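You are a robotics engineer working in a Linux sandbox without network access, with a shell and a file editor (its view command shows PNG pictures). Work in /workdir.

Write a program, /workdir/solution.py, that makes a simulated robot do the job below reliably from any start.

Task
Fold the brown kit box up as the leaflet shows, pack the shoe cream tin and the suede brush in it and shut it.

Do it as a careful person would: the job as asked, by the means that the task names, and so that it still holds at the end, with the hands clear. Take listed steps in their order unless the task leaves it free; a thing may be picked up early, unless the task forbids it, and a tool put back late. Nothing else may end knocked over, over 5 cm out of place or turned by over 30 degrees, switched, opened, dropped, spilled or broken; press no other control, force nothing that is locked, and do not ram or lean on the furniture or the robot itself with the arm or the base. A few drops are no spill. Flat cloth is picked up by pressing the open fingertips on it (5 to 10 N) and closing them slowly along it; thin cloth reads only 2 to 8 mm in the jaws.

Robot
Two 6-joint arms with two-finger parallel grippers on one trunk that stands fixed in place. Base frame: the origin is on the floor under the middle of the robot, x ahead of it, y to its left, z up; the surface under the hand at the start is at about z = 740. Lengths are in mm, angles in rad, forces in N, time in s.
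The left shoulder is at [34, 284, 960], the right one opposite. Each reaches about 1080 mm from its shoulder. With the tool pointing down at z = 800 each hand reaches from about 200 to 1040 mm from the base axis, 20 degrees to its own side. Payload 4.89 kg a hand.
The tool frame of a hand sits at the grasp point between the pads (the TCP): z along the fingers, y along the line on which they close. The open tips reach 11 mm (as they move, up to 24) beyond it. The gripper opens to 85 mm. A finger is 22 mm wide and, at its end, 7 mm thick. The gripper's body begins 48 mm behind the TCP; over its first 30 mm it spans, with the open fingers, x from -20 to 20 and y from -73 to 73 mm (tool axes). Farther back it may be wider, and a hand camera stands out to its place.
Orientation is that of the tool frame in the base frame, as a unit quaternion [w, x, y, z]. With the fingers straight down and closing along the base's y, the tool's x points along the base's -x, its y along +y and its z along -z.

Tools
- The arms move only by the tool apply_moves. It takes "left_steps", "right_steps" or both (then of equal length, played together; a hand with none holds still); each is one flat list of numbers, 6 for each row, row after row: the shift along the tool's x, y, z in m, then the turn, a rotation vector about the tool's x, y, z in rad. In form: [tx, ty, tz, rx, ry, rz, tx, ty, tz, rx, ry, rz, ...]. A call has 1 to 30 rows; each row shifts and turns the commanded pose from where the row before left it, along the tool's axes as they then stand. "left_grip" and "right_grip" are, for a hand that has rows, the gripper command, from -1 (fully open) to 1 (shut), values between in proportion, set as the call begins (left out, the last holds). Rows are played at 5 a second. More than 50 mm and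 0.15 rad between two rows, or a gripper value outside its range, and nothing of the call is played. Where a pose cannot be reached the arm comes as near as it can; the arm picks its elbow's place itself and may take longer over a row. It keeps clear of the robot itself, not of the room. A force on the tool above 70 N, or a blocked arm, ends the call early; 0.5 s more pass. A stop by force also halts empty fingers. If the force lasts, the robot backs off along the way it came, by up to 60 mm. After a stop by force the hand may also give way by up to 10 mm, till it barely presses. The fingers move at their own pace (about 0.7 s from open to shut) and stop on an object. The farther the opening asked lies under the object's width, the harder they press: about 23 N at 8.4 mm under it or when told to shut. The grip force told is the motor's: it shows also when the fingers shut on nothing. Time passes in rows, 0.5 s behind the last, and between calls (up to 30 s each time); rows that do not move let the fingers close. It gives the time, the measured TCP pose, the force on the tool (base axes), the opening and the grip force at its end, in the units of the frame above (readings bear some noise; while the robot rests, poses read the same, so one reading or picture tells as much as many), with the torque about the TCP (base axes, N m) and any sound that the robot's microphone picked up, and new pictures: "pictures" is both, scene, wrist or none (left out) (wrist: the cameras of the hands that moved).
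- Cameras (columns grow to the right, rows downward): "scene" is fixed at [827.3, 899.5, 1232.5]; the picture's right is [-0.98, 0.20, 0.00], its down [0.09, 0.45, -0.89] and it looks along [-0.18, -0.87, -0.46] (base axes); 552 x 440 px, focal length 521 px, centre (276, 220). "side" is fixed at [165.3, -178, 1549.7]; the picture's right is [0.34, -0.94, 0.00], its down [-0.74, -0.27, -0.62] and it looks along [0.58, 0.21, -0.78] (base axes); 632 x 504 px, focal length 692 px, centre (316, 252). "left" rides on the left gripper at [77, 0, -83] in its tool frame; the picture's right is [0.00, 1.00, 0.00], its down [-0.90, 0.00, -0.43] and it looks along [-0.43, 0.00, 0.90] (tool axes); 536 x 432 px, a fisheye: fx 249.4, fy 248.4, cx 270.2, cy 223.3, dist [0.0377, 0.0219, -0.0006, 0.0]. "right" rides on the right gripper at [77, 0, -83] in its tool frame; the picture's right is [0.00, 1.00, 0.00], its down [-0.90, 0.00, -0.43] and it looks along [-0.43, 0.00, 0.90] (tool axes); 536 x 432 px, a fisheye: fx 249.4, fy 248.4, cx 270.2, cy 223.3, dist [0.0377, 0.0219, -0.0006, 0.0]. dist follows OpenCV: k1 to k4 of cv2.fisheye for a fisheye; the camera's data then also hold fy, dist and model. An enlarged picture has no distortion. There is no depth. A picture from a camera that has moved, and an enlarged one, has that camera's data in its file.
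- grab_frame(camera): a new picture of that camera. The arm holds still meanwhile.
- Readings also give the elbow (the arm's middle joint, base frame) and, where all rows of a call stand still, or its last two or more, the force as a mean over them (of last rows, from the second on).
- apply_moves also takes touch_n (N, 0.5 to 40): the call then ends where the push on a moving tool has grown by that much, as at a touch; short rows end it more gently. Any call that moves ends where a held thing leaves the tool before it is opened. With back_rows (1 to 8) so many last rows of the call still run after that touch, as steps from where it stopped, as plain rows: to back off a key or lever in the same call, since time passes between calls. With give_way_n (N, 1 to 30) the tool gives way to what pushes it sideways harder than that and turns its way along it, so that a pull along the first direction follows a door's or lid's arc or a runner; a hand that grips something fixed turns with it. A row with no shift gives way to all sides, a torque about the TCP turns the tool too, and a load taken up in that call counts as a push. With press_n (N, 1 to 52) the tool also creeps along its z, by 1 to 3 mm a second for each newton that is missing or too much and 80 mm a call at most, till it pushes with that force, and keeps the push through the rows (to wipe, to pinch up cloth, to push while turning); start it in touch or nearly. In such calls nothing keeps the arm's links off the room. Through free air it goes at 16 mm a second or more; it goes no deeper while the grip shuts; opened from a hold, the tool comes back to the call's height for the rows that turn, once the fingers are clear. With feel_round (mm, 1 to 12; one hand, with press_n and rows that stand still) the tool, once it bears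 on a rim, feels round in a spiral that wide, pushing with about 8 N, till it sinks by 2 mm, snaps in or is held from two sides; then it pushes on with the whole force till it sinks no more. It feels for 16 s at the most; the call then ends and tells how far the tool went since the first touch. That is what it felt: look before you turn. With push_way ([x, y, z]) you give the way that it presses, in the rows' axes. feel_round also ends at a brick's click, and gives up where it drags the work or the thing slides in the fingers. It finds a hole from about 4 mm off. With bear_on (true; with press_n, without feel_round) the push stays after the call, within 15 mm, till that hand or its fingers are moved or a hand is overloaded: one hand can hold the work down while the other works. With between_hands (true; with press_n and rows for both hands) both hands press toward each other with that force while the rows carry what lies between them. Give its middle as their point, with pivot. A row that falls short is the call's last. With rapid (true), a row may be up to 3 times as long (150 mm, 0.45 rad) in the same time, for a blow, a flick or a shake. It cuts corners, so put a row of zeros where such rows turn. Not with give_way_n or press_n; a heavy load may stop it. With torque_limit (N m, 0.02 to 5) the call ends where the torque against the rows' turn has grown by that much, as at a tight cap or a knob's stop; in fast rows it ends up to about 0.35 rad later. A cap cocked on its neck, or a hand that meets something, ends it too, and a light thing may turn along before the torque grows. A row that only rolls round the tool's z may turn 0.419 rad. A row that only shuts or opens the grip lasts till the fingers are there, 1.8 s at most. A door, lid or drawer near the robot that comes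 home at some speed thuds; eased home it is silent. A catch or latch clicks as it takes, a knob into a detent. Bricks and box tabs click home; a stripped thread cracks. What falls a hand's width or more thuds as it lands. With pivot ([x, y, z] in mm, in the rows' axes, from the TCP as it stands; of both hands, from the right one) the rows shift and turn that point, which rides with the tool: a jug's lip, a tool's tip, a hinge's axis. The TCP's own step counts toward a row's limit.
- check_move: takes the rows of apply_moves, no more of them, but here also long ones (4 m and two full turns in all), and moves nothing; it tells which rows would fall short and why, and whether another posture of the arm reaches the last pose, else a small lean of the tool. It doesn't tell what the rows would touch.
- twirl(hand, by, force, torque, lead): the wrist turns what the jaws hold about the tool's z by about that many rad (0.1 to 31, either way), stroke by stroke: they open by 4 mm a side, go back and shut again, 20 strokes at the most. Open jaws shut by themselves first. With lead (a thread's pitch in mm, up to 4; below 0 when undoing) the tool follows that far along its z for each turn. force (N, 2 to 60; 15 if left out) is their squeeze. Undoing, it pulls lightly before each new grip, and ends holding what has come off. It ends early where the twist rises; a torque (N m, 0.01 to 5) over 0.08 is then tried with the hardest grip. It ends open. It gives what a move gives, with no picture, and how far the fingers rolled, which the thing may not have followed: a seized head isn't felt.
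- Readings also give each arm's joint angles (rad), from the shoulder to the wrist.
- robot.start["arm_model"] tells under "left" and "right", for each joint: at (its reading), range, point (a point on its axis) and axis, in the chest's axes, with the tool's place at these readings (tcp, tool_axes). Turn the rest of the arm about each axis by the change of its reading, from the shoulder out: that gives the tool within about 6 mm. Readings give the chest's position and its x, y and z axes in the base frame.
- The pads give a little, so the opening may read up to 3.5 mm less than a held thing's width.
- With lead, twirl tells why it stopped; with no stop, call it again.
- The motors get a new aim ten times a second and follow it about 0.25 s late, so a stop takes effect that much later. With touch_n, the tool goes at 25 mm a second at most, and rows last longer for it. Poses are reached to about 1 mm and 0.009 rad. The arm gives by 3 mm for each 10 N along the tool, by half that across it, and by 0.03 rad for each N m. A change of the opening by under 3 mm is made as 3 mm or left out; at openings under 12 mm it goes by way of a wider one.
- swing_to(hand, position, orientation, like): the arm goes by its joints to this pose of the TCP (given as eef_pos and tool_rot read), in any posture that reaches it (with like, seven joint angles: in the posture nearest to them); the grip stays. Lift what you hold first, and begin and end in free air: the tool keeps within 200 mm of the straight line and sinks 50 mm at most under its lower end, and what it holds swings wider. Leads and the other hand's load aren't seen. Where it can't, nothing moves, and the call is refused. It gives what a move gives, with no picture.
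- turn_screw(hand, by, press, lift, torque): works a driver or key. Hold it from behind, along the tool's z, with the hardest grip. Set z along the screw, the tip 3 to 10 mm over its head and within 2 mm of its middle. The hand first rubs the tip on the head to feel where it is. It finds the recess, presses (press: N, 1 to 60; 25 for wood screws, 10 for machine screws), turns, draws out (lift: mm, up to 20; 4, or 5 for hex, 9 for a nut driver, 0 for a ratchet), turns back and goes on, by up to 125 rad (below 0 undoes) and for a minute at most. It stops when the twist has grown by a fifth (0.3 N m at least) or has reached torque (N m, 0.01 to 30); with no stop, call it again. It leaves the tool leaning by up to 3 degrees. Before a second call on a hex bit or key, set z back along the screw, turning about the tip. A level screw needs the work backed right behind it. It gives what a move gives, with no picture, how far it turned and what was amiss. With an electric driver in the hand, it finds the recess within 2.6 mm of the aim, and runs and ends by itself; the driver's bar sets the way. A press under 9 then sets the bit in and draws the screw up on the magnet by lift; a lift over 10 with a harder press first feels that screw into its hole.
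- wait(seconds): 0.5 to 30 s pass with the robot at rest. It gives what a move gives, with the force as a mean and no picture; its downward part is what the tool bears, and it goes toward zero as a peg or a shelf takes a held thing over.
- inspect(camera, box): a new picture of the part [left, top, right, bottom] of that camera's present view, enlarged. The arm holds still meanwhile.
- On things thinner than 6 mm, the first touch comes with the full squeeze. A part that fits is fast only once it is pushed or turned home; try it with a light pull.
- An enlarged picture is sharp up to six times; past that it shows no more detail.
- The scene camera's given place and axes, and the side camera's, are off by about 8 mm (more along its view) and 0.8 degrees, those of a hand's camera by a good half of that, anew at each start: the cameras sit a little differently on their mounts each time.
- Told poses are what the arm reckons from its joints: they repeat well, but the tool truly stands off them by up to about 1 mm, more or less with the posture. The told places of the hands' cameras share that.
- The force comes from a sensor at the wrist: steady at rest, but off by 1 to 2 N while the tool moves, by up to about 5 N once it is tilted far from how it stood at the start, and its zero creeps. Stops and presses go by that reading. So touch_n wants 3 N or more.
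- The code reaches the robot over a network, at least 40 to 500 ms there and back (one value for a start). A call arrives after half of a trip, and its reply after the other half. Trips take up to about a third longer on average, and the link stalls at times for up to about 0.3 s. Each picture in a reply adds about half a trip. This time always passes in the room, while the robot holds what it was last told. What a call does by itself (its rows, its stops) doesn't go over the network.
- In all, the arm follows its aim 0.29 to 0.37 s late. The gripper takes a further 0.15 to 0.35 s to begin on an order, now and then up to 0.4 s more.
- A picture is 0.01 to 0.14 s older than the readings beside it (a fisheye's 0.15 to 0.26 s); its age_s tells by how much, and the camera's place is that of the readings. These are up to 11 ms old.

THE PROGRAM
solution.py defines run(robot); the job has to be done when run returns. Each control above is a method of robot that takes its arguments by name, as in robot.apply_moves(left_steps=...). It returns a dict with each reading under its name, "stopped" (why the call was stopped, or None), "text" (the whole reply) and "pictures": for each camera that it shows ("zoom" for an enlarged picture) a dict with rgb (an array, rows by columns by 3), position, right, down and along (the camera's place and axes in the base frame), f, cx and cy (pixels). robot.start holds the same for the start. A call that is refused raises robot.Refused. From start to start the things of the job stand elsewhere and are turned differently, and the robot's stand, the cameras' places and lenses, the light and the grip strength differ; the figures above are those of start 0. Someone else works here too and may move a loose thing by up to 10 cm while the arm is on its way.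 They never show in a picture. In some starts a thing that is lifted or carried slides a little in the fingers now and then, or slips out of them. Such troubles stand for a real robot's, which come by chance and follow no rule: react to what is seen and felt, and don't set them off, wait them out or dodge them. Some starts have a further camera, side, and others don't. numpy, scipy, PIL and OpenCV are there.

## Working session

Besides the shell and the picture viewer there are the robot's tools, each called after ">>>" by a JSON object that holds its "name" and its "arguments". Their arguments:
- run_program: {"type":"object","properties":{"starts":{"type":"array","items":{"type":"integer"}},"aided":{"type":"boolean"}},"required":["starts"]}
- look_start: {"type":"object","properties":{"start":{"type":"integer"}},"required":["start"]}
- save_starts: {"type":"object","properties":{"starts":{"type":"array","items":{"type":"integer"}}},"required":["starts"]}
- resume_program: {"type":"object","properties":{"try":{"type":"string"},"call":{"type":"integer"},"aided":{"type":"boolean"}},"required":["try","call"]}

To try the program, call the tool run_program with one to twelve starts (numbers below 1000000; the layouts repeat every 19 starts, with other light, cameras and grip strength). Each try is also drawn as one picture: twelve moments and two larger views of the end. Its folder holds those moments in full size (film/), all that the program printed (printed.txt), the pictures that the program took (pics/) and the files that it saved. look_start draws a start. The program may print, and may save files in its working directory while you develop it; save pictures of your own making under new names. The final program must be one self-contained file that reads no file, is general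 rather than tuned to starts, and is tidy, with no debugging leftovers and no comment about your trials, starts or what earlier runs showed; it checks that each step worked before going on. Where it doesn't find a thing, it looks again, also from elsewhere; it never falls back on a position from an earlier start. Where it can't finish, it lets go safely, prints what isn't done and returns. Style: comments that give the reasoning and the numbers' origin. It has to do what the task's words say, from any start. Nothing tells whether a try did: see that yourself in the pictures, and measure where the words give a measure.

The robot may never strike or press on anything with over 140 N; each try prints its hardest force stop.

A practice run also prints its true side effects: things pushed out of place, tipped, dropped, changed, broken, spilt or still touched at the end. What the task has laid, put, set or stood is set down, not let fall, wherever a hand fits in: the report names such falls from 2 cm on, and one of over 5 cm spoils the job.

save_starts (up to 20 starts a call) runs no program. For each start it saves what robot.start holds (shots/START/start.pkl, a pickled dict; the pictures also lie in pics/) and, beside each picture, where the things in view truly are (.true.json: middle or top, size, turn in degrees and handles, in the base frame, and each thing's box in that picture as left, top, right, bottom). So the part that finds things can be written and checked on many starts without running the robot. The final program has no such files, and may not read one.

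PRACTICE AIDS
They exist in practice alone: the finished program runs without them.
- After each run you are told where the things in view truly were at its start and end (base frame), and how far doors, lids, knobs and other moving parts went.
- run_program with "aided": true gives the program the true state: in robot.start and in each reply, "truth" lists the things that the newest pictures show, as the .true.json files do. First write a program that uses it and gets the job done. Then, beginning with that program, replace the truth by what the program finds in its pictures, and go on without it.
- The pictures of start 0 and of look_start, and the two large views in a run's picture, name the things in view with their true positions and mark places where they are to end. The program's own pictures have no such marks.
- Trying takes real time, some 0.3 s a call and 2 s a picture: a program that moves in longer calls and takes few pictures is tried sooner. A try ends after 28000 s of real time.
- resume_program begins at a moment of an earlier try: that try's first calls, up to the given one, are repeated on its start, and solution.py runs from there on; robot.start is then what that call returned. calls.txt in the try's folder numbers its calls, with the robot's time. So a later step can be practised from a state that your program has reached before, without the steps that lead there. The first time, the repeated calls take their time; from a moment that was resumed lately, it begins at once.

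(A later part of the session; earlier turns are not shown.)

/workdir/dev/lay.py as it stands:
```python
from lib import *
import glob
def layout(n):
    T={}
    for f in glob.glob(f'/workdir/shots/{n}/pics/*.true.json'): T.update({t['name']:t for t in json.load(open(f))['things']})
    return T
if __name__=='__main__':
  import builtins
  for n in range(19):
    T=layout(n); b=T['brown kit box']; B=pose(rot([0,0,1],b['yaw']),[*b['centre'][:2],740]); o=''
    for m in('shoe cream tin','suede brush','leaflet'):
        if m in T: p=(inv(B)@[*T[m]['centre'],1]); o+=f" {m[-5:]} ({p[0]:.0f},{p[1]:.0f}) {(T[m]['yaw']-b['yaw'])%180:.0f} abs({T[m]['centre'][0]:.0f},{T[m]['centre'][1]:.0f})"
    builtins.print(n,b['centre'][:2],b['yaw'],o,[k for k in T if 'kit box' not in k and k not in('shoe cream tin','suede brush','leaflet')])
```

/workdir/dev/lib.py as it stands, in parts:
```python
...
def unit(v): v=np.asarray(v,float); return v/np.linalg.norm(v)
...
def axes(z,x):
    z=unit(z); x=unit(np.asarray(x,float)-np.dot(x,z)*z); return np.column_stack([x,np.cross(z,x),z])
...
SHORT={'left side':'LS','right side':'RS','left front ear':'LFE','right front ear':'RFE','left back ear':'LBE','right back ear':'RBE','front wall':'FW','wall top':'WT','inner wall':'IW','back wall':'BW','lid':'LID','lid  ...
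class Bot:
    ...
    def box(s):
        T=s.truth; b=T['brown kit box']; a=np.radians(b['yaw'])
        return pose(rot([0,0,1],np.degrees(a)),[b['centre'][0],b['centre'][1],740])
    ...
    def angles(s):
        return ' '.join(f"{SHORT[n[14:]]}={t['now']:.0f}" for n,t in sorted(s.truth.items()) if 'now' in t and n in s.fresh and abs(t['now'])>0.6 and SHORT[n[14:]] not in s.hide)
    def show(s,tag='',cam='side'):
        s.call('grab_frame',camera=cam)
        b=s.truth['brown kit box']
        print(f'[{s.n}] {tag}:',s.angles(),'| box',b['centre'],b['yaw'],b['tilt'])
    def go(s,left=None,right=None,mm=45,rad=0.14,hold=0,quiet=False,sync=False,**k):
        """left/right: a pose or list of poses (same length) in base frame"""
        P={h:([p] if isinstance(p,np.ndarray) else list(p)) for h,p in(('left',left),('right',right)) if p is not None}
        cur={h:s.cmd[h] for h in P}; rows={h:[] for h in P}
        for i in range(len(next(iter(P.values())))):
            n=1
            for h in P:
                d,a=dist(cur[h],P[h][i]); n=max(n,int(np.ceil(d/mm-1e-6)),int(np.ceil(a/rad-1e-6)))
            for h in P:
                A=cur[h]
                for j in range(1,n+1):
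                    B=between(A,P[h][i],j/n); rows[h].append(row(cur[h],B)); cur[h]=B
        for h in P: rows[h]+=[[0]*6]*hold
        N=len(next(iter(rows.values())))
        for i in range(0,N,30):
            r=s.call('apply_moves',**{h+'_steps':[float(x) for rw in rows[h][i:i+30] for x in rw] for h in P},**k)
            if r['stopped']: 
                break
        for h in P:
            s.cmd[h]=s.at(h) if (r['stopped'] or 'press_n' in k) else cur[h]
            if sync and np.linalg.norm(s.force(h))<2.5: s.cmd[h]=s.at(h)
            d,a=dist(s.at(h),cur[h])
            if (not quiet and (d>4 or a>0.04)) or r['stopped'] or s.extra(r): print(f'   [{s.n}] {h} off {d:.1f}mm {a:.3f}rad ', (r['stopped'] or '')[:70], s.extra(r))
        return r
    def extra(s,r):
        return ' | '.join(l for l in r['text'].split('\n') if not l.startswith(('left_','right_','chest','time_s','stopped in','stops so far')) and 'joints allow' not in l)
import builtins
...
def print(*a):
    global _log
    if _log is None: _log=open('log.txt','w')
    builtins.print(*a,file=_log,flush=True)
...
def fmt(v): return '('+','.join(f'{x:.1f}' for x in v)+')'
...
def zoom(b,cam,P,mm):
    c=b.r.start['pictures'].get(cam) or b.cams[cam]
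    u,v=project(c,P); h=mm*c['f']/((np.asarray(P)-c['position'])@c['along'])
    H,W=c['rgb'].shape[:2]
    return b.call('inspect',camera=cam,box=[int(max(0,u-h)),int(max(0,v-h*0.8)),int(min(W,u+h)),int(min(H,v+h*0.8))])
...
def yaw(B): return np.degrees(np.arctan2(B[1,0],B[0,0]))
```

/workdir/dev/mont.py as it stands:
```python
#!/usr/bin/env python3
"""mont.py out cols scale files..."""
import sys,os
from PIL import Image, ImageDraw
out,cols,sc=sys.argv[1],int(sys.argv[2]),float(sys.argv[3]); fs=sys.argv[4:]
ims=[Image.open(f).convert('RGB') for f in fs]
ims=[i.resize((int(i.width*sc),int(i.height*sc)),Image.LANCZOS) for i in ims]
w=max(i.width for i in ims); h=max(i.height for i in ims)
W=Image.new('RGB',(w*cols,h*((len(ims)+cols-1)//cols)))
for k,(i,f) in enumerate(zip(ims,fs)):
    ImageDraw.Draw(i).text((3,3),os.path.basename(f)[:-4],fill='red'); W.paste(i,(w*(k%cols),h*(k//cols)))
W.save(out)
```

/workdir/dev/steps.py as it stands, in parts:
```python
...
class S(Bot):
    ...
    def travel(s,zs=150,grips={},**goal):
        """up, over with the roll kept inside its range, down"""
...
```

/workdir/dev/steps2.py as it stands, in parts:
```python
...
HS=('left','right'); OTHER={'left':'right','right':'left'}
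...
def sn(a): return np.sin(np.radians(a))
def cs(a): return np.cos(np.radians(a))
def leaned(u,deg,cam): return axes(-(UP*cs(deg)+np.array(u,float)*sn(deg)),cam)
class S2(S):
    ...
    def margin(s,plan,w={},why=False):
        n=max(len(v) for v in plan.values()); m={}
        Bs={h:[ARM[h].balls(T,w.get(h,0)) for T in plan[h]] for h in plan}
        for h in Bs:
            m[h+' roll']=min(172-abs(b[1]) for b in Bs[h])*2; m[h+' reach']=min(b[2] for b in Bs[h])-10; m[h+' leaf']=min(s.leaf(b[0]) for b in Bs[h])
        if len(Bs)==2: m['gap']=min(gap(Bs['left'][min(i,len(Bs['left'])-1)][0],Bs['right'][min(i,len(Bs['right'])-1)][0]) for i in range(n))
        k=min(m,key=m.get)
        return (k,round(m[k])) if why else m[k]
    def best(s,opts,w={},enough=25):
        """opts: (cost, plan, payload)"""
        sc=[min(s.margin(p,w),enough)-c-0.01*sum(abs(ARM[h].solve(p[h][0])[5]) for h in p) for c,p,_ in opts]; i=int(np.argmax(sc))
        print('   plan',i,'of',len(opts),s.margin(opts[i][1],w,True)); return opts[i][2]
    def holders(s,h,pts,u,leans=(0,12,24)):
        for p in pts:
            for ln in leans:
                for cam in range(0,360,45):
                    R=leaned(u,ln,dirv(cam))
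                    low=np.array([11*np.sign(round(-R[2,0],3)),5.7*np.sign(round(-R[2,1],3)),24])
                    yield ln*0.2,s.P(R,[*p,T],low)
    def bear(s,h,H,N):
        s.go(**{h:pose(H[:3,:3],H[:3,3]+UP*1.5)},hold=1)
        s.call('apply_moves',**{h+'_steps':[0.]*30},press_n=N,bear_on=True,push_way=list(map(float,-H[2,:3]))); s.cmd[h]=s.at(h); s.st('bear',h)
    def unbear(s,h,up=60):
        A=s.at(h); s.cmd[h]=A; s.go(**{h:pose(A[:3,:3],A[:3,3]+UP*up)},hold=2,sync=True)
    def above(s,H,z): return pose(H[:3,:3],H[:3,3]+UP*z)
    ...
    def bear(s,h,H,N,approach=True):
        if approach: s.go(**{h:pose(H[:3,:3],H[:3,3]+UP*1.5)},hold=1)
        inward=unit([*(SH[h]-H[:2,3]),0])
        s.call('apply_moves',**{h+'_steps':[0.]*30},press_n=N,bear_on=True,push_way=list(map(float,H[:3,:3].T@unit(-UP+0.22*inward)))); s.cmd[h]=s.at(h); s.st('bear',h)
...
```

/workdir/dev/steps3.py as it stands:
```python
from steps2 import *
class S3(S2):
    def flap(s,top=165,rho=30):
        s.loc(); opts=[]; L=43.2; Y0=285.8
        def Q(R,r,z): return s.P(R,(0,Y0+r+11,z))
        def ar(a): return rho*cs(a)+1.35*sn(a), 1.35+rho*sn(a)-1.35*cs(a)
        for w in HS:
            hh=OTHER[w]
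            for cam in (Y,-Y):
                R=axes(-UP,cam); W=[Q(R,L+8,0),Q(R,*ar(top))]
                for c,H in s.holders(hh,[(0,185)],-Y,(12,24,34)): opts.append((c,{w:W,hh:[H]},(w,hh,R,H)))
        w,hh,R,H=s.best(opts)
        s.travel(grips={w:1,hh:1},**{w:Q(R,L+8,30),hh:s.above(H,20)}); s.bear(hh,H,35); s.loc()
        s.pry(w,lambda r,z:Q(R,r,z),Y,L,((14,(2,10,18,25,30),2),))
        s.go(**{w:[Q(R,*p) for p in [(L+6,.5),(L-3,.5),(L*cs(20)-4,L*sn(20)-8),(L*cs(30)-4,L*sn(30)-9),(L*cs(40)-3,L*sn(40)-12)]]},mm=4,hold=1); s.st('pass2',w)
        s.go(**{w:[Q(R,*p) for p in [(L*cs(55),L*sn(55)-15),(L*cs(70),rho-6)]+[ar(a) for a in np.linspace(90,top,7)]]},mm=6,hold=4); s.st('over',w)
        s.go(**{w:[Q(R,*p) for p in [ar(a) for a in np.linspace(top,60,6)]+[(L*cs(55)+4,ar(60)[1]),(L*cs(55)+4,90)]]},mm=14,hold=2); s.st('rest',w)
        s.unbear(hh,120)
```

```bash
cd /workdir
cat >> dev/steps3.py <<'E'
    def pair(s,hx,L,y,top,rho,lean={'left':0,'right':0}):
        s.loc(); R={'left':leaned(-Y,lean['left'],-X),'right':leaned(-Y,lean['right'],X)}; sg={'left':-1,'right':1}; dz={'left':0,'right':0}
        c={h:(0,5.7*np.sign(round(-R[h][2,1],3)),24) for h in R}
        def Q(r,z): return {h:s.P(R[h],(sg[h]*(hx+r+11),y,z+dz[h]),c[h]) for h in R}
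        def path(pts): return {h:[Q(*p)[h] for p in pts] for h in R}
        def ar(a): return rho*cs(a)+1.35*sn(a), 1.35+rho*sn(a)-1.35*cs(a)
        print('   pair',s.margin(path([(L+8,0),ar(top)]),why=True))
        s.travel(zs=80,grips=dict(left=1,right=1),**Q(L+8,30))
        s.go(**Q(L+8,3),hold=2,sync=True); s.st('above','both')
        s.go(**Q(L+8,-1.5),mm=3,hold=2); s.st('touch','both')
        for h in R: dz[h]=(s.at(h)@[*c[h],1])[2]-740
        s.go(**path([(L+8,.3),(L+2,.3),(L-3,.3)]),mm=3,hold=2); s.st('squeeze','both')
        s.go(**path([(L*cs(a)+1.35*sn(a)-ov,.3+L*sn(a)) for a,ov in((2,3),(5,5),(9,7.5),(14,8),(19,8),(24,8),(28,8),(32,8))]),mm=4,hold=2); s.st('pass1','both')
        s.go(**path([(L*cs(a)-ov,.3+L*sn(a)) for a,ov in((30,0),(20,-1),(12,-2))]+[(L+6,L*sn(12)),(L+6,.5)]),mm=12,hold=1); s.st('off','both')
        s.go(**path([(L-3,.5),(L*cs(20)-4,L*sn(20)-8),(L*cs(30)-4,L*sn(30)-9),(L*cs(40)-3,L*sn(40)-12)]),mm=4,hold=1); s.st('pass2','both')
        s.go(**path([(L*cs(55),L*sn(55)-15),(L*cs(70),rho-6)]+[ar(a) for a in np.linspace(90,top,6)]),mm=6,hold=4); s.st('over','both')
        s.go(**path([ar(a) for a in np.linspace(top,60,6)]+[(L*cs(55)+4,ar(60)[1]),(L*cs(55)+4,90)]),mm=14,hold=2); s.st('rest','both')
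    def rock(s,top=88):
        s.loc(); opts=[]
        def Q(R,a,ov,h=22):
            L=164.75-ov; return s.P(R,(0,81.7-L*cs(a)+h*sn(a)-11,1.35+L*sn(a)+h*cs(a)))
        for w in HS:
            hh=OTHER[w]
            for cam in (Y,-Y):
                R=axes(-UP,cam); W=[Q(R,a,0) for a in(0,45,90)]
                for u in (Y,unit(Y-X),unit(Y+X)):
                    for c,H in s.holders(hh,[(0,118)],u,(30,)): opts.append((c,{w:W,hh:[H]},(w,hh,R,H)))
        w,hh,R,H=s.best(opts)
        s.travel(grips={w:1,hh:1},**{w:Q(R,0,-10),hh:s.above(H,20)}); s.bear(hh,H,30); s.loc(); 
        s.go(**{w:Q(R,0,3)},mm=4,hold=2); s.st('seat',w)
        for a0,a1 in((0,15),(15,30),(30,50),(50,70),(70,top)):
            s.go(**{w:[Q(R,a,3) for a in np.linspace(a0,a1,5)[1:]]},mm=15,hold=2); s.st(f'rock {a1}',w)
        s.show()
        s.go(**{w:[Q(R,a,2) for a in np.linspace(top,48,8)]},mm=15,hold=2); s.st(f'back',w)
        s.go(**{w:[Q(R,48,-10),s.above(Q(R,48,-10),60)]},mm=15,hold=2); s.st(f'off',w)
        s.unbear(hh,150); s.show()
E
cat > solution.py <<'E'
import sys; sys.path.insert(0,'/workdir/dev')
from steps3 import *
def run(robot):
    s=S3(robot); s.n0=121; s.hide=('LFE','RFE','FW','WT','IW','LS','RS')
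    s.truth.setdefault('leaflet',dict(centre=[843,-138,873],yaw=-138))
    s.show()
    s.pair(92,43,210,164,30,dict(left=0,right=25))
    s.show()
    s.rock()
E
```

```text
(no output)
```

>>> {"name": "resume_program", "arguments": {"try": "025_start6", "call": 121, "aided": true}}

```text
start 6: the program ran to its end; ended at 372 s after 25 calls; force stops 0; side effects: none; picture: runs/026_start6/film.png
truly, at the start (base frame, mm): brown kit box middle [620.0, 88.0, 741.0], turned -55.0 degrees; shoe cream tin middle [395.0, -33.0, 750.0], turned -147.0 degrees; brown kit box inside top [622.0, 89.0, 743.0], turned -55.0 degrees; suede brush middle [420.0, -164.0, 752.0], turned -61.0 degrees; brown kit box left lid wing middle [730.0, 302.0, 741.0], turned to 0.0 degrees (shut 90.0, open 0.0); brown kit box left back ear middle [638.0, 250.0, 741.0], turned to 0.0 degrees (shut 90.0, open 0.0); brown kit box lid middle [792.0, 209.0, 741.0], turned to 0.0 degrees (shut 90.0, open 0.0); brown kit box lid flap middle [872.0, 265.0, 741.0], turned to 0.0 degrees (shut 90.0, open 0.0); brown kit box back wall middle [708.0, 150.0, 741.0], turned to -0.0 degrees (shut 90.0, open 0.0); brown kit box left side middle [550.0, 188.0, 741.0], turned to 0.0 degrees (shut 90.0, open 0.0); brown kit box right front ear middle [603.0, -73.0, 741.0], turned to -0.0 degrees (shut 90.0, open 0.0); brown kit box right lid wing middle [859.0, 119.0, 741.0], turned to 0.0 degrees (shut 90.0, open 0.0); leaflet middle [843.0, -138.0, 873.0], turned -138.0 degrees; brown kit box right back ear middle [778.0, 50.0, 741.0], turned to 0.0 degrees (shut 90.0, open 0.0); brown kit box inner wall middle [486.0, -6.0, 741.0], turned to -0.0 degrees (shut 90.0, open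 0.0); brown kit box wall top middle [509.0, 10.0, 741.0], turned to -0.0 degrees (shut 90.0, open 0.0)
truly, at the end (base frame, mm): brown kit box middle [603.0, 113.0, 741.0], turned -47.0 degrees; shoe cream tin middle [395.0, -33.0, 750.0], turned -147.0 degrees; brown kit box inside top [604.0, 114.0, 743.0], turned -47.0 degrees; suede brush middle [420.0, -164.0, 752.0], turned -61.0 degrees; brown kit box lid middle [753.0, 250.0, 781.0], turned to -0.3 degrees (shut 90.0, open 0.0); brown kit box back wall middle [681.0, 185.0, 750.0], turned to 18.3 degrees (shut 90.0, open 0.0); brown kit box left back ear middle [614.0, 216.0, 767.0], turned to 91.2 degrees (shut 90.0, open 0.0); brown kit box left lid wing middle [686.0, 319.0, 801.0], turned to 79.9 degrees (shut 90.0, open 0.0); brown kit box right back ear middle [709.0, 117.0, 767.0], turned to 85.4 degrees (shut 90.0, open 0.0); brown kit box lid flap middle [802.0, 296.0, 825.0], turned to 87.5 degrees (shut 90.0, open 0.0); brown kit box right lid wing middle [822.0, 172.0, 796.0], turned to 49.9 degrees (shut 90.0, open 0.0); brown kit box wall top middle [545.0, 60.0, 793.0], turned to 84.7 degrees (shut 90.0, open 0.0); brown kit box left side middle [538.0, 184.0, 767.0], turned to 89.0 degrees (shut 90.0, open 0.0); brown kit box inner wall middle [548.0, 63.0, 768.0], turned to 94.5 degrees (shut 90.0, open 0.0); brown kit box right side middle [669.0, 42.0, 767.0], turned to 89.0 degrees (shut 90.0, open 0.0); brown kit box front wall middle [543.0, 58.0, 767.0], turned to 89.5 degrees (shut 90.0, open 0.0)
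truly, parts that move: brown kit box left lid wing turns from 90 (shut) to 0 (open) degrees: 0 at the start, 0 to 80 on the way, 79.9 at the end; brown kit box left back ear turns from 90 (shut) to 0 (open) degrees: 0 at the start, 0 to 92.6 on the way, 91.2 at the end; brown kit box lid turns from 90 (shut) to 0 (open) degrees: 0 at the start, -0.3 to 0.1 on the way, -0.3 at the end; brown kit box lid flap turns from 90 (shut) to 0 (open) degrees: 0 at the start, 0 to 161 on the way, 87.5 at the end; brown kit box back wall turns from 90 (shut) to 0 (open) degrees: -0 at the start, -0.1 to 65.7 on the way, 18.3 at the end; brown kit box left side turns from 90 (shut) to 0 (open) degrees: 0 at the start, 0 to 90.8 on the way, 89 at the end; brown kit box right front ear turns from 90 (shut) to 0 (open) degrees: -0 at the start, -0 to -0 on the way, -0 at the end; brown kit box right lid wing turns from 90 (shut) to 0 (open) degrees: 0 at the start, 0 to 51.9 on the way, 49.9 at the end
```

```bash
cd /workdir; cat runs/026_start6/log.txt | cut -c1-200;  python3 dev/mont.py tmp/a.png 3 0.6 $(ls runs/026_start6/pics/*side.png | tail -3)
```

```text
[1] : LBE=93 FLAP=88 RBE=85 | box [626.0, 90.0, 742.0] -55.0 0
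   pair ('right leaf', -5)
[124] above  L(-153.8,209.8,3.8) F(0.6,0.5,0.4) R(154.9,215.2,5.8) F(0.3,-1.5,-0.5) LBE=93 FLAP=88 RBE=85 d (-0.1,-0.1,-0.0) tilt 0
[125] touch  L(-154.2,210.4,0.1) F(-0.7,-0.3,5.9) R(153.4,215.2,0.9) F(0.4,-0.9,-0.5) LBE=93 FLAP=88 RBE=85 d (-0.1,-0.1,-0.0) tilt 0
[126] squeeze  L(-145.3,210.6,0.4) F(-7.8,0.4,1.2) R(146.7,215.0,1.0) F(8.7,-1.0,-0.7) LBE=93 FLAP=88 RBE=85 d (0.3,-0.1,0.0) tilt 0
[127] pass1  L(-136.6,210.3,23.0) F(-12.3,-0.0,2.7) R(139.0,215.3,28.1) F(15.5,-1.0,5.8) LBE=92 LW=32 FLAP=88 RBE=85 RW=40 d (3.2,0.1,0.2) tilt 0
[128] off  L(-152.4,210.7,0.4) F(0.1,0.4,0.8) R(151.6,215.0,1.6) F(0.6,-1.1,-0.4) LBE=92 LW=13 FLAP=88 RBE=85 RW=17 d (0.4,-0.4,0.2) tilt 0
[129] pass2  L(-136.5,210.7,15.8) F(-11.2,0.2,2.2) R(137.1,214.8,18.7) F(9.9,-1.4,1.7) LBE=92 LW=36 FLAP=88 RBE=85 RW=44 d (1.8,-0.2,0.2) tilt 0
[130] over  L(-74.6,210.5,10.8) F(0.2,0.5,0.9) R(73.9,215.1,11.5) F(0.3,-1.0,-1.0) LBE=92 LW=80 FLAP=88 RBE=85 RW=52 d (-33.4,-6.0,7.1) tilt 0
[131] rest  L(-130.9,210.7,90.3) F(0.3,0.0,-0.3) R(131.0,215.2,90.3) F(0.0,-1.0,-1.1) LBE=92 LW=80 FLAP=88 RBE=85 RW=50 d (-33.4,-6.0,7.1) tilt 0
[11] : LBE=92 LW=80 FLAP=88 RBE=85 RW=50 | box [602.0, 114.0, 741.0] -48.0 0
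   plan 85 of 96 ('gap', 34)
[135] bear  L(3.0,114.5,3.6) F(3.4,-2.5,29.5) LBE=92 LW=80 RBE=85 RW=50 d (-0.1,-0.1,-0.1) tilt 0
[136] seat  R(-0.5,-94.6,23.2) F(1.0,-10.6,1.0) LBE=92 LW=80 RBE=85 RW=50 d (-0.1,0.1,-0.1) tilt 0
[137] rock 15  R(-0.4,-82.7,64.7) F(1.4,-8.6,1.6) BW=15 LBE=92 LW=80 RBE=85 RW=50 d (-0.2,3.1,-0.1) tilt 15
[138] rock 30  R(-0.3,-60.6,102.6) F(2.6,-8.0,3.9) BW=30 LBE=92 LW=80 RBE=85 RW=50 d (0.1,11.2,-0.1) tilt 30
[139] rock 50  R(-0.7,-17.1,141.3) F(1.3,-4.3,3.8) BW=50 LBE=92 LW=80 RBE=86 RW=50 d (-0.3,29.9,-0.2) tilt 50
[140] rock 70  R(-1.5,34.6,164.2) F(0.2,-7.8,5.6) BW=66 LBE=91 LW=80 RBE=88 RW=50 d (-0.2,48.3,-0.4) tilt 66
[141] rock 88  R(-1.0,86.7,163.8) F(-0.3,-0.1,-0.4) BW=14 LBE=91 LW=80 FLAP=88 RBE=85 RW=50 d (1.1,3.6,0.7) tilt 14
[21] : BW=14 LBE=91 LW=80 FLAP=88 RBE=85 RW=50 | box [606.0, 115.0, 762.0] -47.0 14
[143] back  R(-1.4,-21.8,137.0) F(-0.0,0.3,-0.1) BW=14 LBE=91 LW=80 RBE=85 RW=50 d (0.9,3.4,0.7) tilt 14
[144] off  R(-0.8,-29.6,205.7) F(0.2,0.2,-0.4) BW=14 LBE=91 LW=80 FLAP=88 RBE=85 RW=50 d (0.9,3.4,0.7) tilt 14
[25] : BW=18 LBE=91 LW=80 FLAP=88 RBE=85 RW=50 | box [603.0, 113.0, 741.0] -47.0 0
```

View /workdir/tmp/a.png

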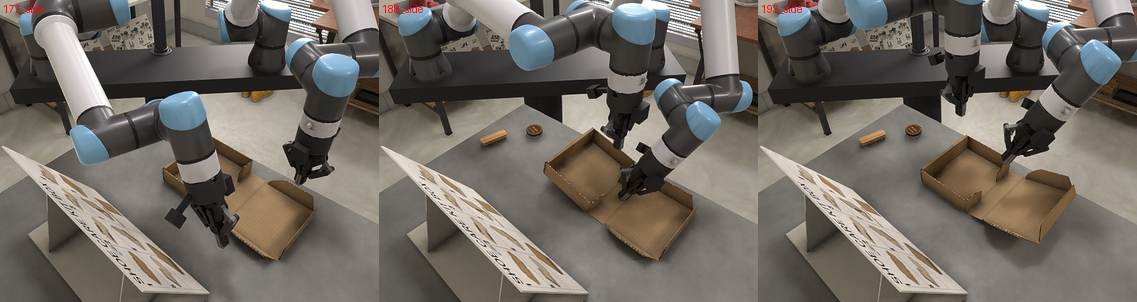

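```bash
cd /workdir
cat > dev/core.py <<'E'
import itertools
import numpy as np
from scipy.spatial.transform import Rotation
from scipy.spatial import cKDTree
import cv2

X, Y, UP = np.eye(3)
HANDS = ('left', 'right')
OTHER = {'left': 'right', 'right': 'left'}

def sn(a): return np.sin(np.radians(a))
def cs(a): return np.cos(np.radians(a))
def heading(a): return np.array([cs(a), sn(a), 0.])
def unit(v): return np.asarray(v, float) / np.linalg.norm(v)
def rot(axis, a): return Rotation.from_rotvec(unit(axis) * np.radians(a)).as_matrix()
def pose(R=np.eye(3), p=(0, 0, 0)):
    T = np.eye(4); T[:3, :3] = R; T[:3, 3] = p
    return T
def inv(T): return pose(T[:3, :3].T, -T[:3, :3].T @ T[:3, 3])
def apply(T, P): return np.asarray(P, float) @ T[:3, :3].T + T[:3, 3]
def shifted(T, d): return pose(T[:3, :3], T[:3, 3] + d)
def axes(z, x):
    z = unit(z); x = unit(x - np.dot(x, z) * z)
    return np.column_stack([x, np.cross(z, x), z])
def upright(camera, toward=X, lean=0): return axes(-(UP * cs(lean) + toward * sn(lean)), camera)
def step_between(A, B):
    D = inv(A) @ B
    return D[:3, 3], Rotation.from_matrix(D[:3, :3]).as_rotvec()

CARD = 2.7
def mirrored(half): return half + [(-x, y) for x, y in reversed(half)]
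PANELS = {
    'base': (None, (0, 0), X, mirrored([(96.5, -81.7), (96.5, 81.7)])),
    'front wall': ('base', (0, -81.7), -Y, mirrored([(95, -81.7), (95, -132.7)])),
    'wall top': ('front wall', (0, -132.7), -Y, mirrored([(93, -132.7), (93, -139.3)])),
    'inner wall': ('wall top', (0, -139.3), -Y, mirrored([(93, -139.3), (90, -185.8), (72, -185.8), (67, -189.3), (39, -189.3), (33, -185.8)])),
    'back wall': ('base', (0, 81.7), Y, mirrored([(96, 81.7), (96, 132.7)])),
    'lid': ('back wall', (0, 132.7), Y, mirrored([(92, 132.7), (92, 285.8)])),
    'lid flap': ('lid', (0, 285.8), Y, mirrored([(87, 285.8), (87, 288), (74.5, 329)])),
}
SIDES = {'left': -1, 'right': 1}
for _side, _x in SIDES.items():
    PANELS[f'{_side} side'] = ('base', (96.5 * _x, 0), _x * X, [(96.5 * _x, -78.2), (147.7 * _x, -78.2), (147.7 * _x, 78.2), (96.5 * _x, 78.2)])
    PANELS[f'{_side} lid wing'] = ('lid', (92 * _x, 215), _x * X, [(x * _x, y) for x, y in ((92, 140), (102, 142), (110, 147), (118, 155), (126, 167), (135, 189), (135, 245), (94, 279), (92, 279))])
    for _end, _y in (('front', -1), ('back', 1)):
        PANELS[f'{_side} {_end} ear'] = (f'{_side} side', (122 * _x, 78.2 * _y), _y * Y, [(x * _x, y * _y) for x, y in ((99, 78.2), (145.3, 78.2), (145.3, 118), (136, 137), (99, 137))])

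def panel_frames(angles, root='base'):
    F = {}
    for name, (parent, hinge, out, _) in PANELS.items():
        if parent is None: F[name] = np.eye(4); continue
        R, p = rot(np.cross(out, UP), angles.get(name, 0)), np.array([*hinge, CARD / 2])
        F[name] = F[parent] @ pose(R, p - R @ p)
    back = inv(F[root])
    return {name: back @ T for name, T in F.items()}

def along_outline(outline, pitch):
    P = np.array(outline, float)
    return np.vstack([np.linspace(a, b, int(np.linalg.norm(b - a) / pitch) + 1, endpoint=False) for a, b in zip(P, np.roll(P, -1, 0))])
def panel_points(outline):
    P = np.array(outline, np.float32); (x0, y0), (x1, y1) = P.min(0), P.max(0)
    inner = [(x, y) for x in np.arange(x0, x1, 14.) for y in np.arange(y0, y1, 14.) if cv2.pointPolygonTest(P, (float(x), float(y)), False) > 0]
    P = np.vstack([along_outline(outline, 8), np.reshape(inner, (-1, 2))])
    return np.column_stack([P, np.full(len(P), CARD / 2)])
POINTS = {name: panel_points(p[3]) for name, p in PANELS.items()}

def tip_length(w): return 24 - 0.92 * (56.9 - np.sqrt(57.15 ** 2 - (w / 2 - 5) ** 2))
def hand_balls(w):
    g, k = w / 2, 44 + w * 0.1
    fingers = [(0, s * y, z, r) for s in (1, -1) for y, z, r in ((g + 2, 12 - w * .15, 12), (g + 4, -8 - w * .1, 13), (g * .8 + 14, -35, 21))]
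    rest = [(0, s * y, z, r) for s in (1, -1) for y, z, r in ((k, -66, 23), (k - 5, -88, 22))]
    rest += [(0, 0, -80, 30), (0, 0, -125, 42), (81, 0, -96, 22), (55, 0, -112, 12), (-38, 0, -100, 27), (0, 0, -165, 44), (0, 0, -205, 44), (0, 0, -242, 50), (0, 0, -275, 46)]
    return np.array(fingers + rest, float)
FINGER_BALLS = 6

class Arm:
    def __init__(s, hand):
        s.side = 1 if hand == 'left' else -1; s.shoulder = np.array([60, 420. * s.side, 960])
    def solve(s, T):
        z = T[:3, 2]; W = T[:3, 3] - 242 * z; d = W - s.shoulder
        e = heading(np.degrees(np.arctan2(d[1], d[0]) + s.side * np.arcsin(min(1, 134 / np.hypot(*d[:2])))))
        l = np.array([-e[1], e[0], 0]); n = -s.side * l
        a = unit(np.cross(z, l)); V = W - 100 * a; U = V - 127 * n
        q = np.array([(U - s.shoulder) @ e, (U - s.shoulder)[2]]); D = np.linalg.norm(q); Dc = np.clip(D, 40, 816)
        al = np.arctan2(q[1], q[0]) + np.arccos((425 ** 2 + Dc ** 2 - 392 ** 2) / (2 * 425 * Dc))
        E = s.shoulder + 425 * (np.cos(al) * e + np.sin(al) * UP)
        roll = np.degrees(np.arctan2(a @ T[:3, 1], -a @ T[:3, 0]))
        return W, V, U, E, n, roll, min(817 - D, D - 200)
    def roll(s, T): return s.solve(T)[5]
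    def body(s, T, w):
        W, V, U, E, n, roll, reach = s.solve(T); H = hand_balls(w); H[:, :3] = apply(T, H[:, :3])
        def link(A, B, r, k): return np.column_stack([np.linspace(A, B, k), np.full(k, r)])
        return np.vstack([H, link(W, V + (V - W) * .25, 46, 4), link(V, U - n * 20, 48, 4), link(U, E, 48, 8), link(E + n * 131, s.shoulder + n * 138, 65, 7)]), min(2 * (172 - abs(roll)), reach - 4)
    def blend(s, A, B):
        ra, rb = s.roll(A), s.roll(B)
        turn = max(abs(rb - ra), np.degrees(np.linalg.norm(step_between(A, B)[1])))
        n = int(max(np.linalg.norm(B[:3, 3] - A[:3, 3]) / 30, turn / 7.5)) + 1
        path = []
        for f in np.arange(1, n) / n:
            M = A + (B - A) * f; M[:3, :3] = axes(M[:3, 2], X)
            path.append(M @ pose(rot(UP, ra + (rb - ra) * f - s.roll(M))))
        return path + [B]
ARM = {h: Arm(h) for h in HANDS}
def gap(A, B): return (np.linalg.norm(A[:, None, :3] - B[None, :, :3], axis=2) - A[:, None, 3] - B[None, :, 3]).min()

class Failed(Exception): pass

class Hands:
    def __init__(s, robot):
        s.robot = robot; s.last = dict(robot.start); s.aim = {h: s.at(h) for h in HANDS}
        s.opening = {h: s.last[h + '_gripper_width'] for h in HANDS}
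        s.table = 740.; s.box = np.eye(4); s.angles = {}; s.root = 'base'; s.leaflet = None; s.loose = {}; s.heard = ''
    def call(s, name, **k):
        r = getattr(s.robot, name)(**k); s.last.update(r)
        s.heard += ' '.join(l for l in r['text'].split('\n') if l.startswith('heard'))
        return r
    def at(s, h):
        w, x, y, z = s.last[h + '_tool_rot']
        return pose(Rotation.from_quat([x, y, z, w]).as_matrix(), s.last[h + '_eef_pos'])
    def force(s, h): return s.box[:3, :3].T @ np.array(s.last[h + '_ft_force'])
    def move(s, h, path, mm=45, rest=1, opening=None, **k):
        rows, A = [], s.aim[h]
        for B in ([path] if isinstance(path, np.ndarray) else path):
            d, r = step_between(A, B); n = int(max(np.linalg.norm(d) / mm, np.linalg.norm(r) / 0.14)) + 1; A0 = A
            for f in np.arange(1, n + 1) / n:
                M = A0 @ pose(Rotation.from_rotvec(r * f).as_matrix(), d * f); dd, rr = step_between(A, M)
                rows.append([*dd / 1000, *rr]); A = M
        rows += [[0.] * 6] * rest
        if opening is not None: s.opening[h] = opening; k[h + '_grip'] = float(1 - opening / 42.5)
        for i in range(0, len(rows), 30):
            r = s.call('apply_moves', **{h + '_steps': [float(v) for row in rows[i:i + 30] for v in row]}, **k)
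            if r['stopped']: s.aim[h] = s.at(h); return r['stopped']
        s.aim[h] = s.at(h) if 'press_n' in k else A
    def settle(s, h): s.aim[h] = s.at(h)
    def place(s, R, p, point=(0, 0, 24)): return s.box @ pose(R, np.asarray(p, float) - R @ point)

    # ---- room
    def cloud(s, angles={}, without=(), root=None):
        F = panel_frames({**s.angles, **angles}, root or s.root)
        return cKDTree(np.vstack([apply(s.box @ F[n], POINTS[n]) for n in PANELS if n not in without]))
    def room(s, h, T, w, cloud, fingers=False):
        B, joints = ARM[h].body(T, w); m = joints
        if s.leaflet is not None:
            d = apply(inv(s.leaflet), B[:, :3])
            out = np.column_stack([abs(d[:, 0]) - 210, d[:, 2] * sn(27) - d[:, 1] * cs(27), d[:, 2] - 265, d[:, 1] - 193])
            m = min(m, (np.where(out.max(1) > 0, np.linalg.norm(np.maximum(out, 0), axis=1), out.max(1)) - B[:, 3]).min())
        if s.loose: m = min(m, gap(B, np.vstack(list(s.loose.values()))))
        C = B if fingers else B[FINGER_BALLS:]
        m = min(m, (C[:, 2] - C[:, 3]).min() - s.table)
        if cloud is not None: m = min(m, (cloud.query(C[:, :3])[0] - C[:, 3]).min() + 8)
        return B, m
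    def rate(s, h, poses, w, clouds):
        if not isinstance(clouds, list): clouds = [clouds]
        R = [s.room(h, poses[min(i, len(poses) - 1)], w, clouds[min(i, len(clouds) - 1)]) for i in range(max(len(poses), len(clouds)))]
        return [b for b, _ in R[:len(poses)]], min(m for _, m in R)
    def choose(s, first, second=None, enough=22):
        """options: (cost, hand, poses, opening, clouds, payload)"""
        def rated(options):
            out = []
            for cost, h, poses, w, clouds, payload in options:
                if min(min(ARM[h].solve(T)[6], 172 - abs(ARM[h].roll(T))) for T in (poses[0], poses[-1])) < 0: continue
                B, m = s.rate(h, poses, w, clouds); cost += 0.01 * abs(ARM[h].roll(poses[0]))
                out.append((min(m, enough) - cost, cost, min(m, enough), h, B, payload))
            return sorted(out, key=lambda o: -o[0])
        first = rated(first); best = (-1e9, -1e9, None)
        if second is None: return (first[0][2], first[0][5]) if first else best[1:]
        second = rated(second)
        for sa, ca, ma, ha, Ba, pa in first:
            for sb, cb, mb, hb, Bb, pb in second:
                if sb - ca <= best[0]: break
                if ha == hb or min(ma, mb) - ca - cb <= best[0]: continue
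                m = min(ma, mb, *(gap(a, b) for a in Ba for b in Bb))
                if m - ca - cb > best[0]: best = (m - ca - cb, m, (pa, pb))
        return best[1:]
    def home(s, h):
        return pose(upright(X), [400, 400 * ARM[h].side, s.table + 330])
    def route(s, h, goal, w, other):
        A, cloud = s.at(h), s.cloud(); other = ARM[OTHER[h]].body(other, s.opening[OTHER[h]])[0]
        def margin(T):
            B, m = s.room(h, T, w, cloud, True); return min(m, gap(B, other))
        ma, mg = margin(A), margin(goal)
        def raised(T, z, back=0):
            return shifted(T, UP * max(0, s.table + z - T[2, 3]) + back * unit((ARM[h].shoulder - T[:3, 3]) * [1, 1, 0]))
        rng = np.random.default_rng(0)
        tries = [[raised(A, z, b), raised(goal, z, c)] for z in (110, 170, 240, 320) for b, c in ((0, 0), (0, 40), (40, 0), (40, 40))]
        tries += [[raised(A, z, b), s.home(h), raised(goal, z, b)] for z in (130, 220, 320) for b in (0, 40)]
        tries += [[shifted(T, rng.normal(0, 45, 3) + (UP * rng.uniform(0, 1) - T[:3, 2] * rng.uniform(0, 1)) * 130) for T in (A, goal)] for _ in range(60)]
        for via in tries:
            path = [T for a, b in zip([A] + via, via + [goal]) for T in ARM[h].blend(a, b)]
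            def need(T): return min(15, *(m - 3 + 0.08 * np.linalg.norm(T[:3, 3] - E[:3, 3]) for m, E in ((ma, A), (mg, goal))))
            if all(margin(T) >= need(T) for T in path): return path
    def travel(s, h, goal, opening=None, shove=True):
        w = max(s.opening[h], opening or 0); o = OTHER[h]
        path = s.route(h, goal, w, s.at(o))
        if path is None and shove:
            s.travel(o, s.home(o), shove=False); path = s.route(h, goal, w, s.at(o))
        if path is None: raise Failed(f'no free way for the {h} hand')
        s.settle(h); why = s.move(h, path, rest=2, opening=opening)
        if why: raise Failed(f'the {h} hand was stopped on its way: {why}')
        s.settle(h)

class Folder(Hands):
    def holders(s, points, clouds, leans=(0, 15, 27, 38), hands=HANDS):
        for h, p, lean in itertools.product(hands, points, leans):
            for toward, cam in itertools.product(range(0, 360, 45) if lean else [0], range(0, 360, 45)):
                R = upright(heading(cam), heading(toward), lean)
                H = s.place(R, [*p, CARD], lowest(R))
                yield lean * 0.2, h, [H], 0, clouds, (h, H)
    def bear(s, h, N):
        H = s.aim[h]; inward = unit((ARM[h].shoulder - H[:3, 3]) * [1, 1, 0])
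        s.move(h, H, rest=4, press_n=N, bear_on=True, push_way=[float(v) for v in H[:3, :3].T @ unit(0.22 * inward - UP)]); s.log('bear', h)
    def hold(s, h, H, N):
        s.travel(h, shifted(H, UP * 25), 0); s.move(h, shifted(H, UP * 1.5)); s.bear(h, N)
    def let_go(s, h, up=40):
        s.settle(h); s.move(h, shifted(s.aim[h], UP * up), rest=2); s.settle(h)
    def team(s, workers, holders, what):
        m, plan = s.choose(workers, holders); s.log(f'plan {what} {m:.0f}')
        if m < 0: raise Failed('no room for ' + what)
        return plan
    def pry(s, w, Q, out, L, passes):
        s.move(w, Q(L + 8, 4), rest=2); s.settle(w); s.move(w, Q(L + 8, -2), mm=3, rest=2)
        z = (s.at(w) - Q(L + 8, 0))[2, 3] + 0.2; r = L + 3
        for N, arc, extra in passes:
            s.move(w, [Q(r + 4, z), Q(r, z)], mm=3, rest=2)
            for _ in range(8):
                push = s.force(w) @ out
                if push > N - 1.5: break
                r -= np.clip((N - push) / 3.5, .7, 3); s.move(w, Q(r, z), rest=2)
            s.log(f'seated {r - L:.1f} z={z:.1f}', w)
            def on(a, e): return Q(r - L * (1 - cs(a)) + CARD / 2 * sn(a) - e, z + L * sn(a))
            s.move(w, [on(a, extra * min(1, a / 20)) for a in arc], mm=6, rest=2); s.log('pass', w)
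            s.move(w, [on(a, extra * min(1, a / 20) - 2) for a in np.linspace(arc[-1], arc[-1] * .3, 5)] + [Q(r + 10, L * sn(arc[-1] * .3))], mm=10); s.log('off', w)
            r += 3
        return z
    def crease(s, name, L, spot, points, top):
        _, hinge, out, _ = PANELS[name]; along = np.cross(UP, out); rho = L - 13
        origin = np.array([*hinge, 0.]) + along * spot
        def finger(R):
            c = (-11 * np.sign(R[:, 0] @ out), lowest(R)[1], 24)
            return lambda r, z: s.place(R, origin + out * r + UP * z, c)
        def around(a): return rho * cs(a) + CARD / 2 * sn(a), CARD / 2 + rho * sn(a) - CARD / 2 * cs(a)
        cloud = s.cloud(without=[n for n in PANELS if name in (n, PANELS[n][0])])
        def workers():
            for h, cam, lean in itertools.product(HANDS, (1, -1), (0, 12, -12, 25, -25)):
                R = upright(cam * out, along, lean); Q = finger(R)
                yield abs(lean) * 0.3, h, [Q(L + 8, 0), Q(L, 70), Q(*around(top))], 0, cloud, (h, R)
        (w, R), (h, H) = s.team(workers(), s.holders(points, cloud), name); Q = finger(R)
        s.hold(h, H, 35); s.travel(w, Q(L + 8, 30), 0, shove=False)
        z = s.pry(w, Q, out, L, [(14, (2, 10, 18, 25, 30), 2)])
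        s.move(w, [Q(L + 6, z + .3), Q(L - 3, z + .3)] + [Q(L * cs(a) - e, L * sn(a) - d) for a, e, d in ((20, 4, 8), (30, 4, 9), (40, 3, 12))], mm=4); s.log('pass2', w)
        s.move(w, [Q(L * cs(55), L * sn(55) - 15), Q(L * cs(70), rho - 6)] + [Q(*around(a)) for a in np.linspace(90, top, 7)], mm=6, rest=4); s.log('over', w)
        s.move(w, [Q(*around(a)) for a in np.linspace(top, 60, 6)] + [Q(L * cs(55) + 4, z) for z in (around(60)[1], 70)], mm=14, rest=2); s.log('rest', w)
        s.let_go(h); s.look()
    def rock_up(s, top=88):
        def finger(R):
            def Q(a, press, h=20):
                L = 164.75 - press; return s.place(R, (0, 81.7 - L * cs(a) + h * sn(a), CARD / 2 + L * sn(a) + h * cs(a)), (11 * np.sign(R[1, 0]), 0, 24))
            return Q
        clouds = [s.cloud({'back wall': a}, root='lid') for a in (0, 45, 70, top)]
        def workers():
            for h, cam in itertools.product(HANDS, (Y, -Y)):
                R = upright(cam); yield 0, h, [finger(R)(a, -8) for a in (0, 45, 70, top)], 0, clouds, (h, R)
        (w, R), (h, H) = s.team(workers(), s.holders([(0, 120)], clouds), 'back wall'); Q = finger(R)
        s.hold(h, H, 30); s.travel(w, Q(0, -10), 0, shove=False); s.root = 'lid'
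        s.move(w, Q(0, 3), mm=4, rest=2); s.log('seat', w)
        for a0, a1 in ((0, 30), (30, 50), (50, 70), (70, top)):
            s.move(w, [Q(a, 3) for a in np.linspace(a0, a1, 5)[1:]], mm=15, rest=2); s.log(f'rock {a1}', w)
        s.move(w, [Q(a, 3) for a in np.linspace(top, 42, 8)], mm=15, rest=2); s.log('back', w)
        s.move(w, [Q(42, -10), Q(42, -40)], mm=8, rest=2); s.log('off', w)
        s.let_go(h); s.look()

def lowest(R): return np.array([11 * np.sign(round(-R[2, 0], 2)), 5.7 * np.sign(round(-R[2, 1], 2)), 24])
E
cat > dev/aid.py <<'E'
from core import *
from lib import print,fmt,SHORT,yaw,zoom
import lay
class Aid:
    hide=(); n=0; cam='side'
    def setup(s,n0=0,start=6,**angles):
        s.n=n0; s.truth={}; s.fresh=set(); s.angles.update({k.replace('_',' '):v for k,v in angles.items()})
        s.note(s.robot.start); T=lay.layout(start%19); t=T.get('leaflet')
        if t:
            u=heading(t['yaw']); n=np.cross(UP,u); c=np.array([*t['centre'][:2],740])
            if n@(c-[*T['brown kit box']['centre'][:2],740])<0: n,u=-n,-u
            s.leaflet=pose(np.column_stack([u,n,UP]),c-n*96.5)
        s.look()
    def note(s,r):
        if r.get('truth'):
            s.fresh={t['name'] for t in r['truth']}; s.truth.update({t['name']:t for t in r['truth']})
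    def call(s,name,**k):
        s.n+=1; r=super().call(name,**k); s.note(r)
        ex=[l for l in r['text'].split('\n') if not l.startswith(('left_','right_','chest','time_s','stopped in','stops so far')) and 'joints allow' not in l]
        if name=='apply_moves' and (r['stopped'] or ex): print(f'   [{s.n}]',(r['stopped'] or '')[:90],' | '.join(ex)[:110])
        if r.get('pictures'): s.cams={**getattr(s,'cams',{}),**r['pictures']}
        return r
    def true(s):
        A=dict(s.angles); A.update({n[14:]:t['now'] for n,t in s.truth.items() if 'now' in t and n in s.fresh})
        F=panel_frames(A,s.root); P=[];Q=[]
        for n,(par,h,o,_) in PANELS.items():
            if n in('left side','right side','front wall','back wall','lid','lid flap') and 'brown kit box '+n in s.fresh:
                P.append(apply(F[n],[*h,1.35])[:2]); Q.append(s.truth['brown kit box '+n]['pivot'][:2])
        if len(P)<2: return s.box,A
        P=np.array(P,float); Q=np.array(Q,float); p=P-P.mean(0); q=Q-Q.mean(0)
        R=rot(UP,np.degrees(np.arctan2((p[:,0]*q[:,1]-p[:,1]*q[:,0]).sum(),(p*q).sum())))
        return pose(R,[*(Q.mean(0)-R[:2,:2]@P.mean(0)),740]),A
    def look(s,*a,**k):
        s.call('grab_frame',camera=s.cam); s.box,s.angles=s.true()
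    def log(s,tag,h=None):
        x=''
        for hh in (HANDS if h=='both' else [h] if h else []):
            x+=' '+hh[0].upper()+fmt(apply(inv(s.box)@s.at(hh),[0,0,24]))+' F'+fmt(s.force(hh))
        B,A=s.true(); D=inv(s.box)@B
        print(f'[{s.n}]',tag,x,' '.join(f'{SHORT[n]}={a:.0f}' for n,a in sorted(A.items()) if abs(a)>.6 and SHORT[n] not in s.hide and 'brown kit box '+n in s.fresh),'d',fmt([*D[:2,3],yaw(D)]),'t',s.truth['brown kit box']['tilt'])
    def zoom(s,p,mm,cam='side'):
        s.r=s.robot; s.robot.start.setdefault('pictures',{}); return zoom(s,cam,apply(s.box,p),mm)
TRAY=dict(left_side=90,right_side=90,left_front_ear=90,right_front_ear=90,left_back_ear=90,right_back_ear=90,front_wall=90,wall_top=85,inner_wall=95)
E
cat > solution.py <<'E'
import sys; sys.path.insert(0,'/workdir/dev')
from aid import *
class J(Aid,Folder): pass
def run(robot):
    s=J(robot); s.hide=('LFE','RFE','FW','WT','IW','LS','RS'); s.setup(121,lid_flap=88,**TRAY)
    s.rock_up()
    s.crease('right lid wing',43,0,[(-20,215)],166)
    s.crease('left lid wing',43,0,[(20,215)],166)
E
cat > tmp/fake.py <<'E'
import sys,time; sys.path.insert(0,'/workdir/dev')
from core import *
import lay
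class Fake:
    def __init__(s):
        s.start={h+'_'+k:v for h in HANDS for k,v in dict(eef_pos=[500,250*ARM[h].side,1070],tool_rot=[0,0,1,0],ft_force=[0,0,0],gripper_width=85).items()}
    def apply_moves(s,**k):
        for h in HANDS:
            if h+'_steps' in k:
                w,x,y,z=s.start[h+'_tool_rot']; T=pose(Rotation.from_quat([x,y,z,w]).as_matrix(),s.start[h+'_eef_pos'])
                for r in np.reshape(k[h+'_steps'],(-1,6)): T=T@pose(Rotation.from_rotvec(r[3:]).as_matrix(),r[:3]*1000)
                q=Rotation.from_matrix(T[:3,:3]).as_quat(); s.start[h+'_tool_rot']=[q[3],*q[:3]]; s.start[h+'_eef_pos']=T[:3,3]
        return dict(s.start,text='',stopped=None)
class F(Folder):
    def log(s,t,h=None):
        if t.startswith('plan'): print(t,round(time.process_time(),1))
    def look(s): pass
if __name__=='__main__':
    s=F(Fake()); s.box=pose(rot(UP,-55),[626,90,740]); t=lay.layout(6)['leaflet']; u=heading(t['yaw']); n=np.cross(UP,u); s.leaflet=pose(np.column_stack([u,n,UP]),np.array([843,-138,740])-n*96.5)
    s.angles={n:90 for n in PANELS if 'lid' not in n and n!='back wall'}
    s.rock_up(); s.angles['back wall']=42
    s.crease('right lid wing',43,0,[(-20,215)],166); s.crease('left lid wing',43,0,[(20,215)],166); s.crease('lid flap',43,0,[(0,190)],166)
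E
python3 tmp/fake.py
```

```text
plan back wall 22 1.5
plan right lid wing -5 2.0Traceback (most recent call last):
  File "/workdir/tmp/fake.py", line 22, in <module>
    s.crease('right lid wing',43,0,[(-20,215)],166); s.crease('left lid wing',43,0,[(20,215)],166); s.crease('lid flap',43,0,[(0,190)],166)
    ~~~~~~~~^^^^^^^^^^^^^^^^^^^^^^^^^^^^^^^^^^^^^^^
  File "/workdir/dev/core.py", line 247, in crease
    (w, R), (h, H) = s.team(workers(), s.holders(points, cloud), name); Q = finger(R)
                     ~~~~~~^^^^^^^^^^^^^^^^^^^^^^^^^^^^^^^^^^^^^^^^^^^
  File "/workdir/dev/core.py", line 218, in team
    if m < 0: raise Failed('no room for ' + what)
              ^^^^^^^^^^^^^^^^^^^^^^^^^^^^^^^^^^^
core.Failed: no room for right lid wing
```

```bash
cd /workdir; cat > tmp/feas.py <<'E'
from fake import *
class Stop(Exception): pass
class G(F):
    def team(s,a,b,what):
        m,p=s.choose(a,b); s.res=(m,p); raise Stop
def desc(s,p):
    if p is None: return ''
    (w,R),(h,H)=p; Hb=(inv(s.box)@H)
    return f'{w[0]} lean{np.degrees(np.arccos(-R[2,2])):.0f}/{np.degrees(np.arccos(min(1,-Hb[2,2]))):.0f}'
def t(s,f,*a):
    try: f(*a)
    except Stop: return f'{max(-99,s.res[0]):4.0f} {desc(s,s.res[1]):13s}'
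if __name__=='__main__':
  for ya in(-30,-45,-60,-75):
   for c in((626,90),(560,20),(500,-40),(440,-100)):
    s=G(Fake()); s.box=pose(rot(UP,ya),[*c,740])
    s.angles={n:90 for n in PANELS if 'lid' not in n and n!='back wall'}; s.root='lid'; s.angles['back wall']=42
    print(ya,c,t(s,s.crease,'right lid wing',43,0,[(-20,215)],166),t(s,s.crease,'left lid wing',43,0,[(20,215)],166),t(s,s.crease,'lid flap',43,0,[(0,190)],166))
E
cd tmp; python3 feas.py
```

```text
-30 (626, 90)   17 l lean25/27     16 r lean12/38     19 l lean25/27  
-30 (560, 20)   22 r lean12/27     22 l lean12/27     16 l lean0/38   
-30 (500, -40)   22 r lean0/38      22 l lean0/38      19 l lean0/38   
-30 (440, -100)   22 r lean0/38      20 l lean0/27      22 l lean0/38   
-45 (626, 90)   11 r lean25/15     12 l lean0/27      19 l lean25/27  
-45 (560, 20)   22 r lean12/27     20 l lean0/27      22 l lean25/38  
-45 (500, -40)   22 r lean0/38      22 l lean0/38      22 l lean25/38  
-45 (440, -100)   22 r lean0/38      22 l lean0/38      22 l lean25/38  
-60 (626, 90)   14 r lean25/15     22 l lean12/27     19 l lean25/27  
-60 (560, 20)   22 r lean0/38      22 l lean0/38      22 l lean25/38  
-60 (500, -40)   20 r lean0/27      22 l lean0/38      22 l lean25/38  
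-60 (440, -100)   22 r lean0/38      22 l lean0/38      22 l lean25/38  
-75 (626, 90)   22 r lean12/27     18 l lean0/38      19 l lean25/38  
-75 (560, 20)   20 r lean0/27      22 l lean0/38      22 l lean25/38  
-75 (500, -40)   22 r lean0/38      22 l lean0/38      22 l lean25/38  
-75 (440, -100)   22 r lean0/38      22 l lean0/38      22 l lean25/38  
```

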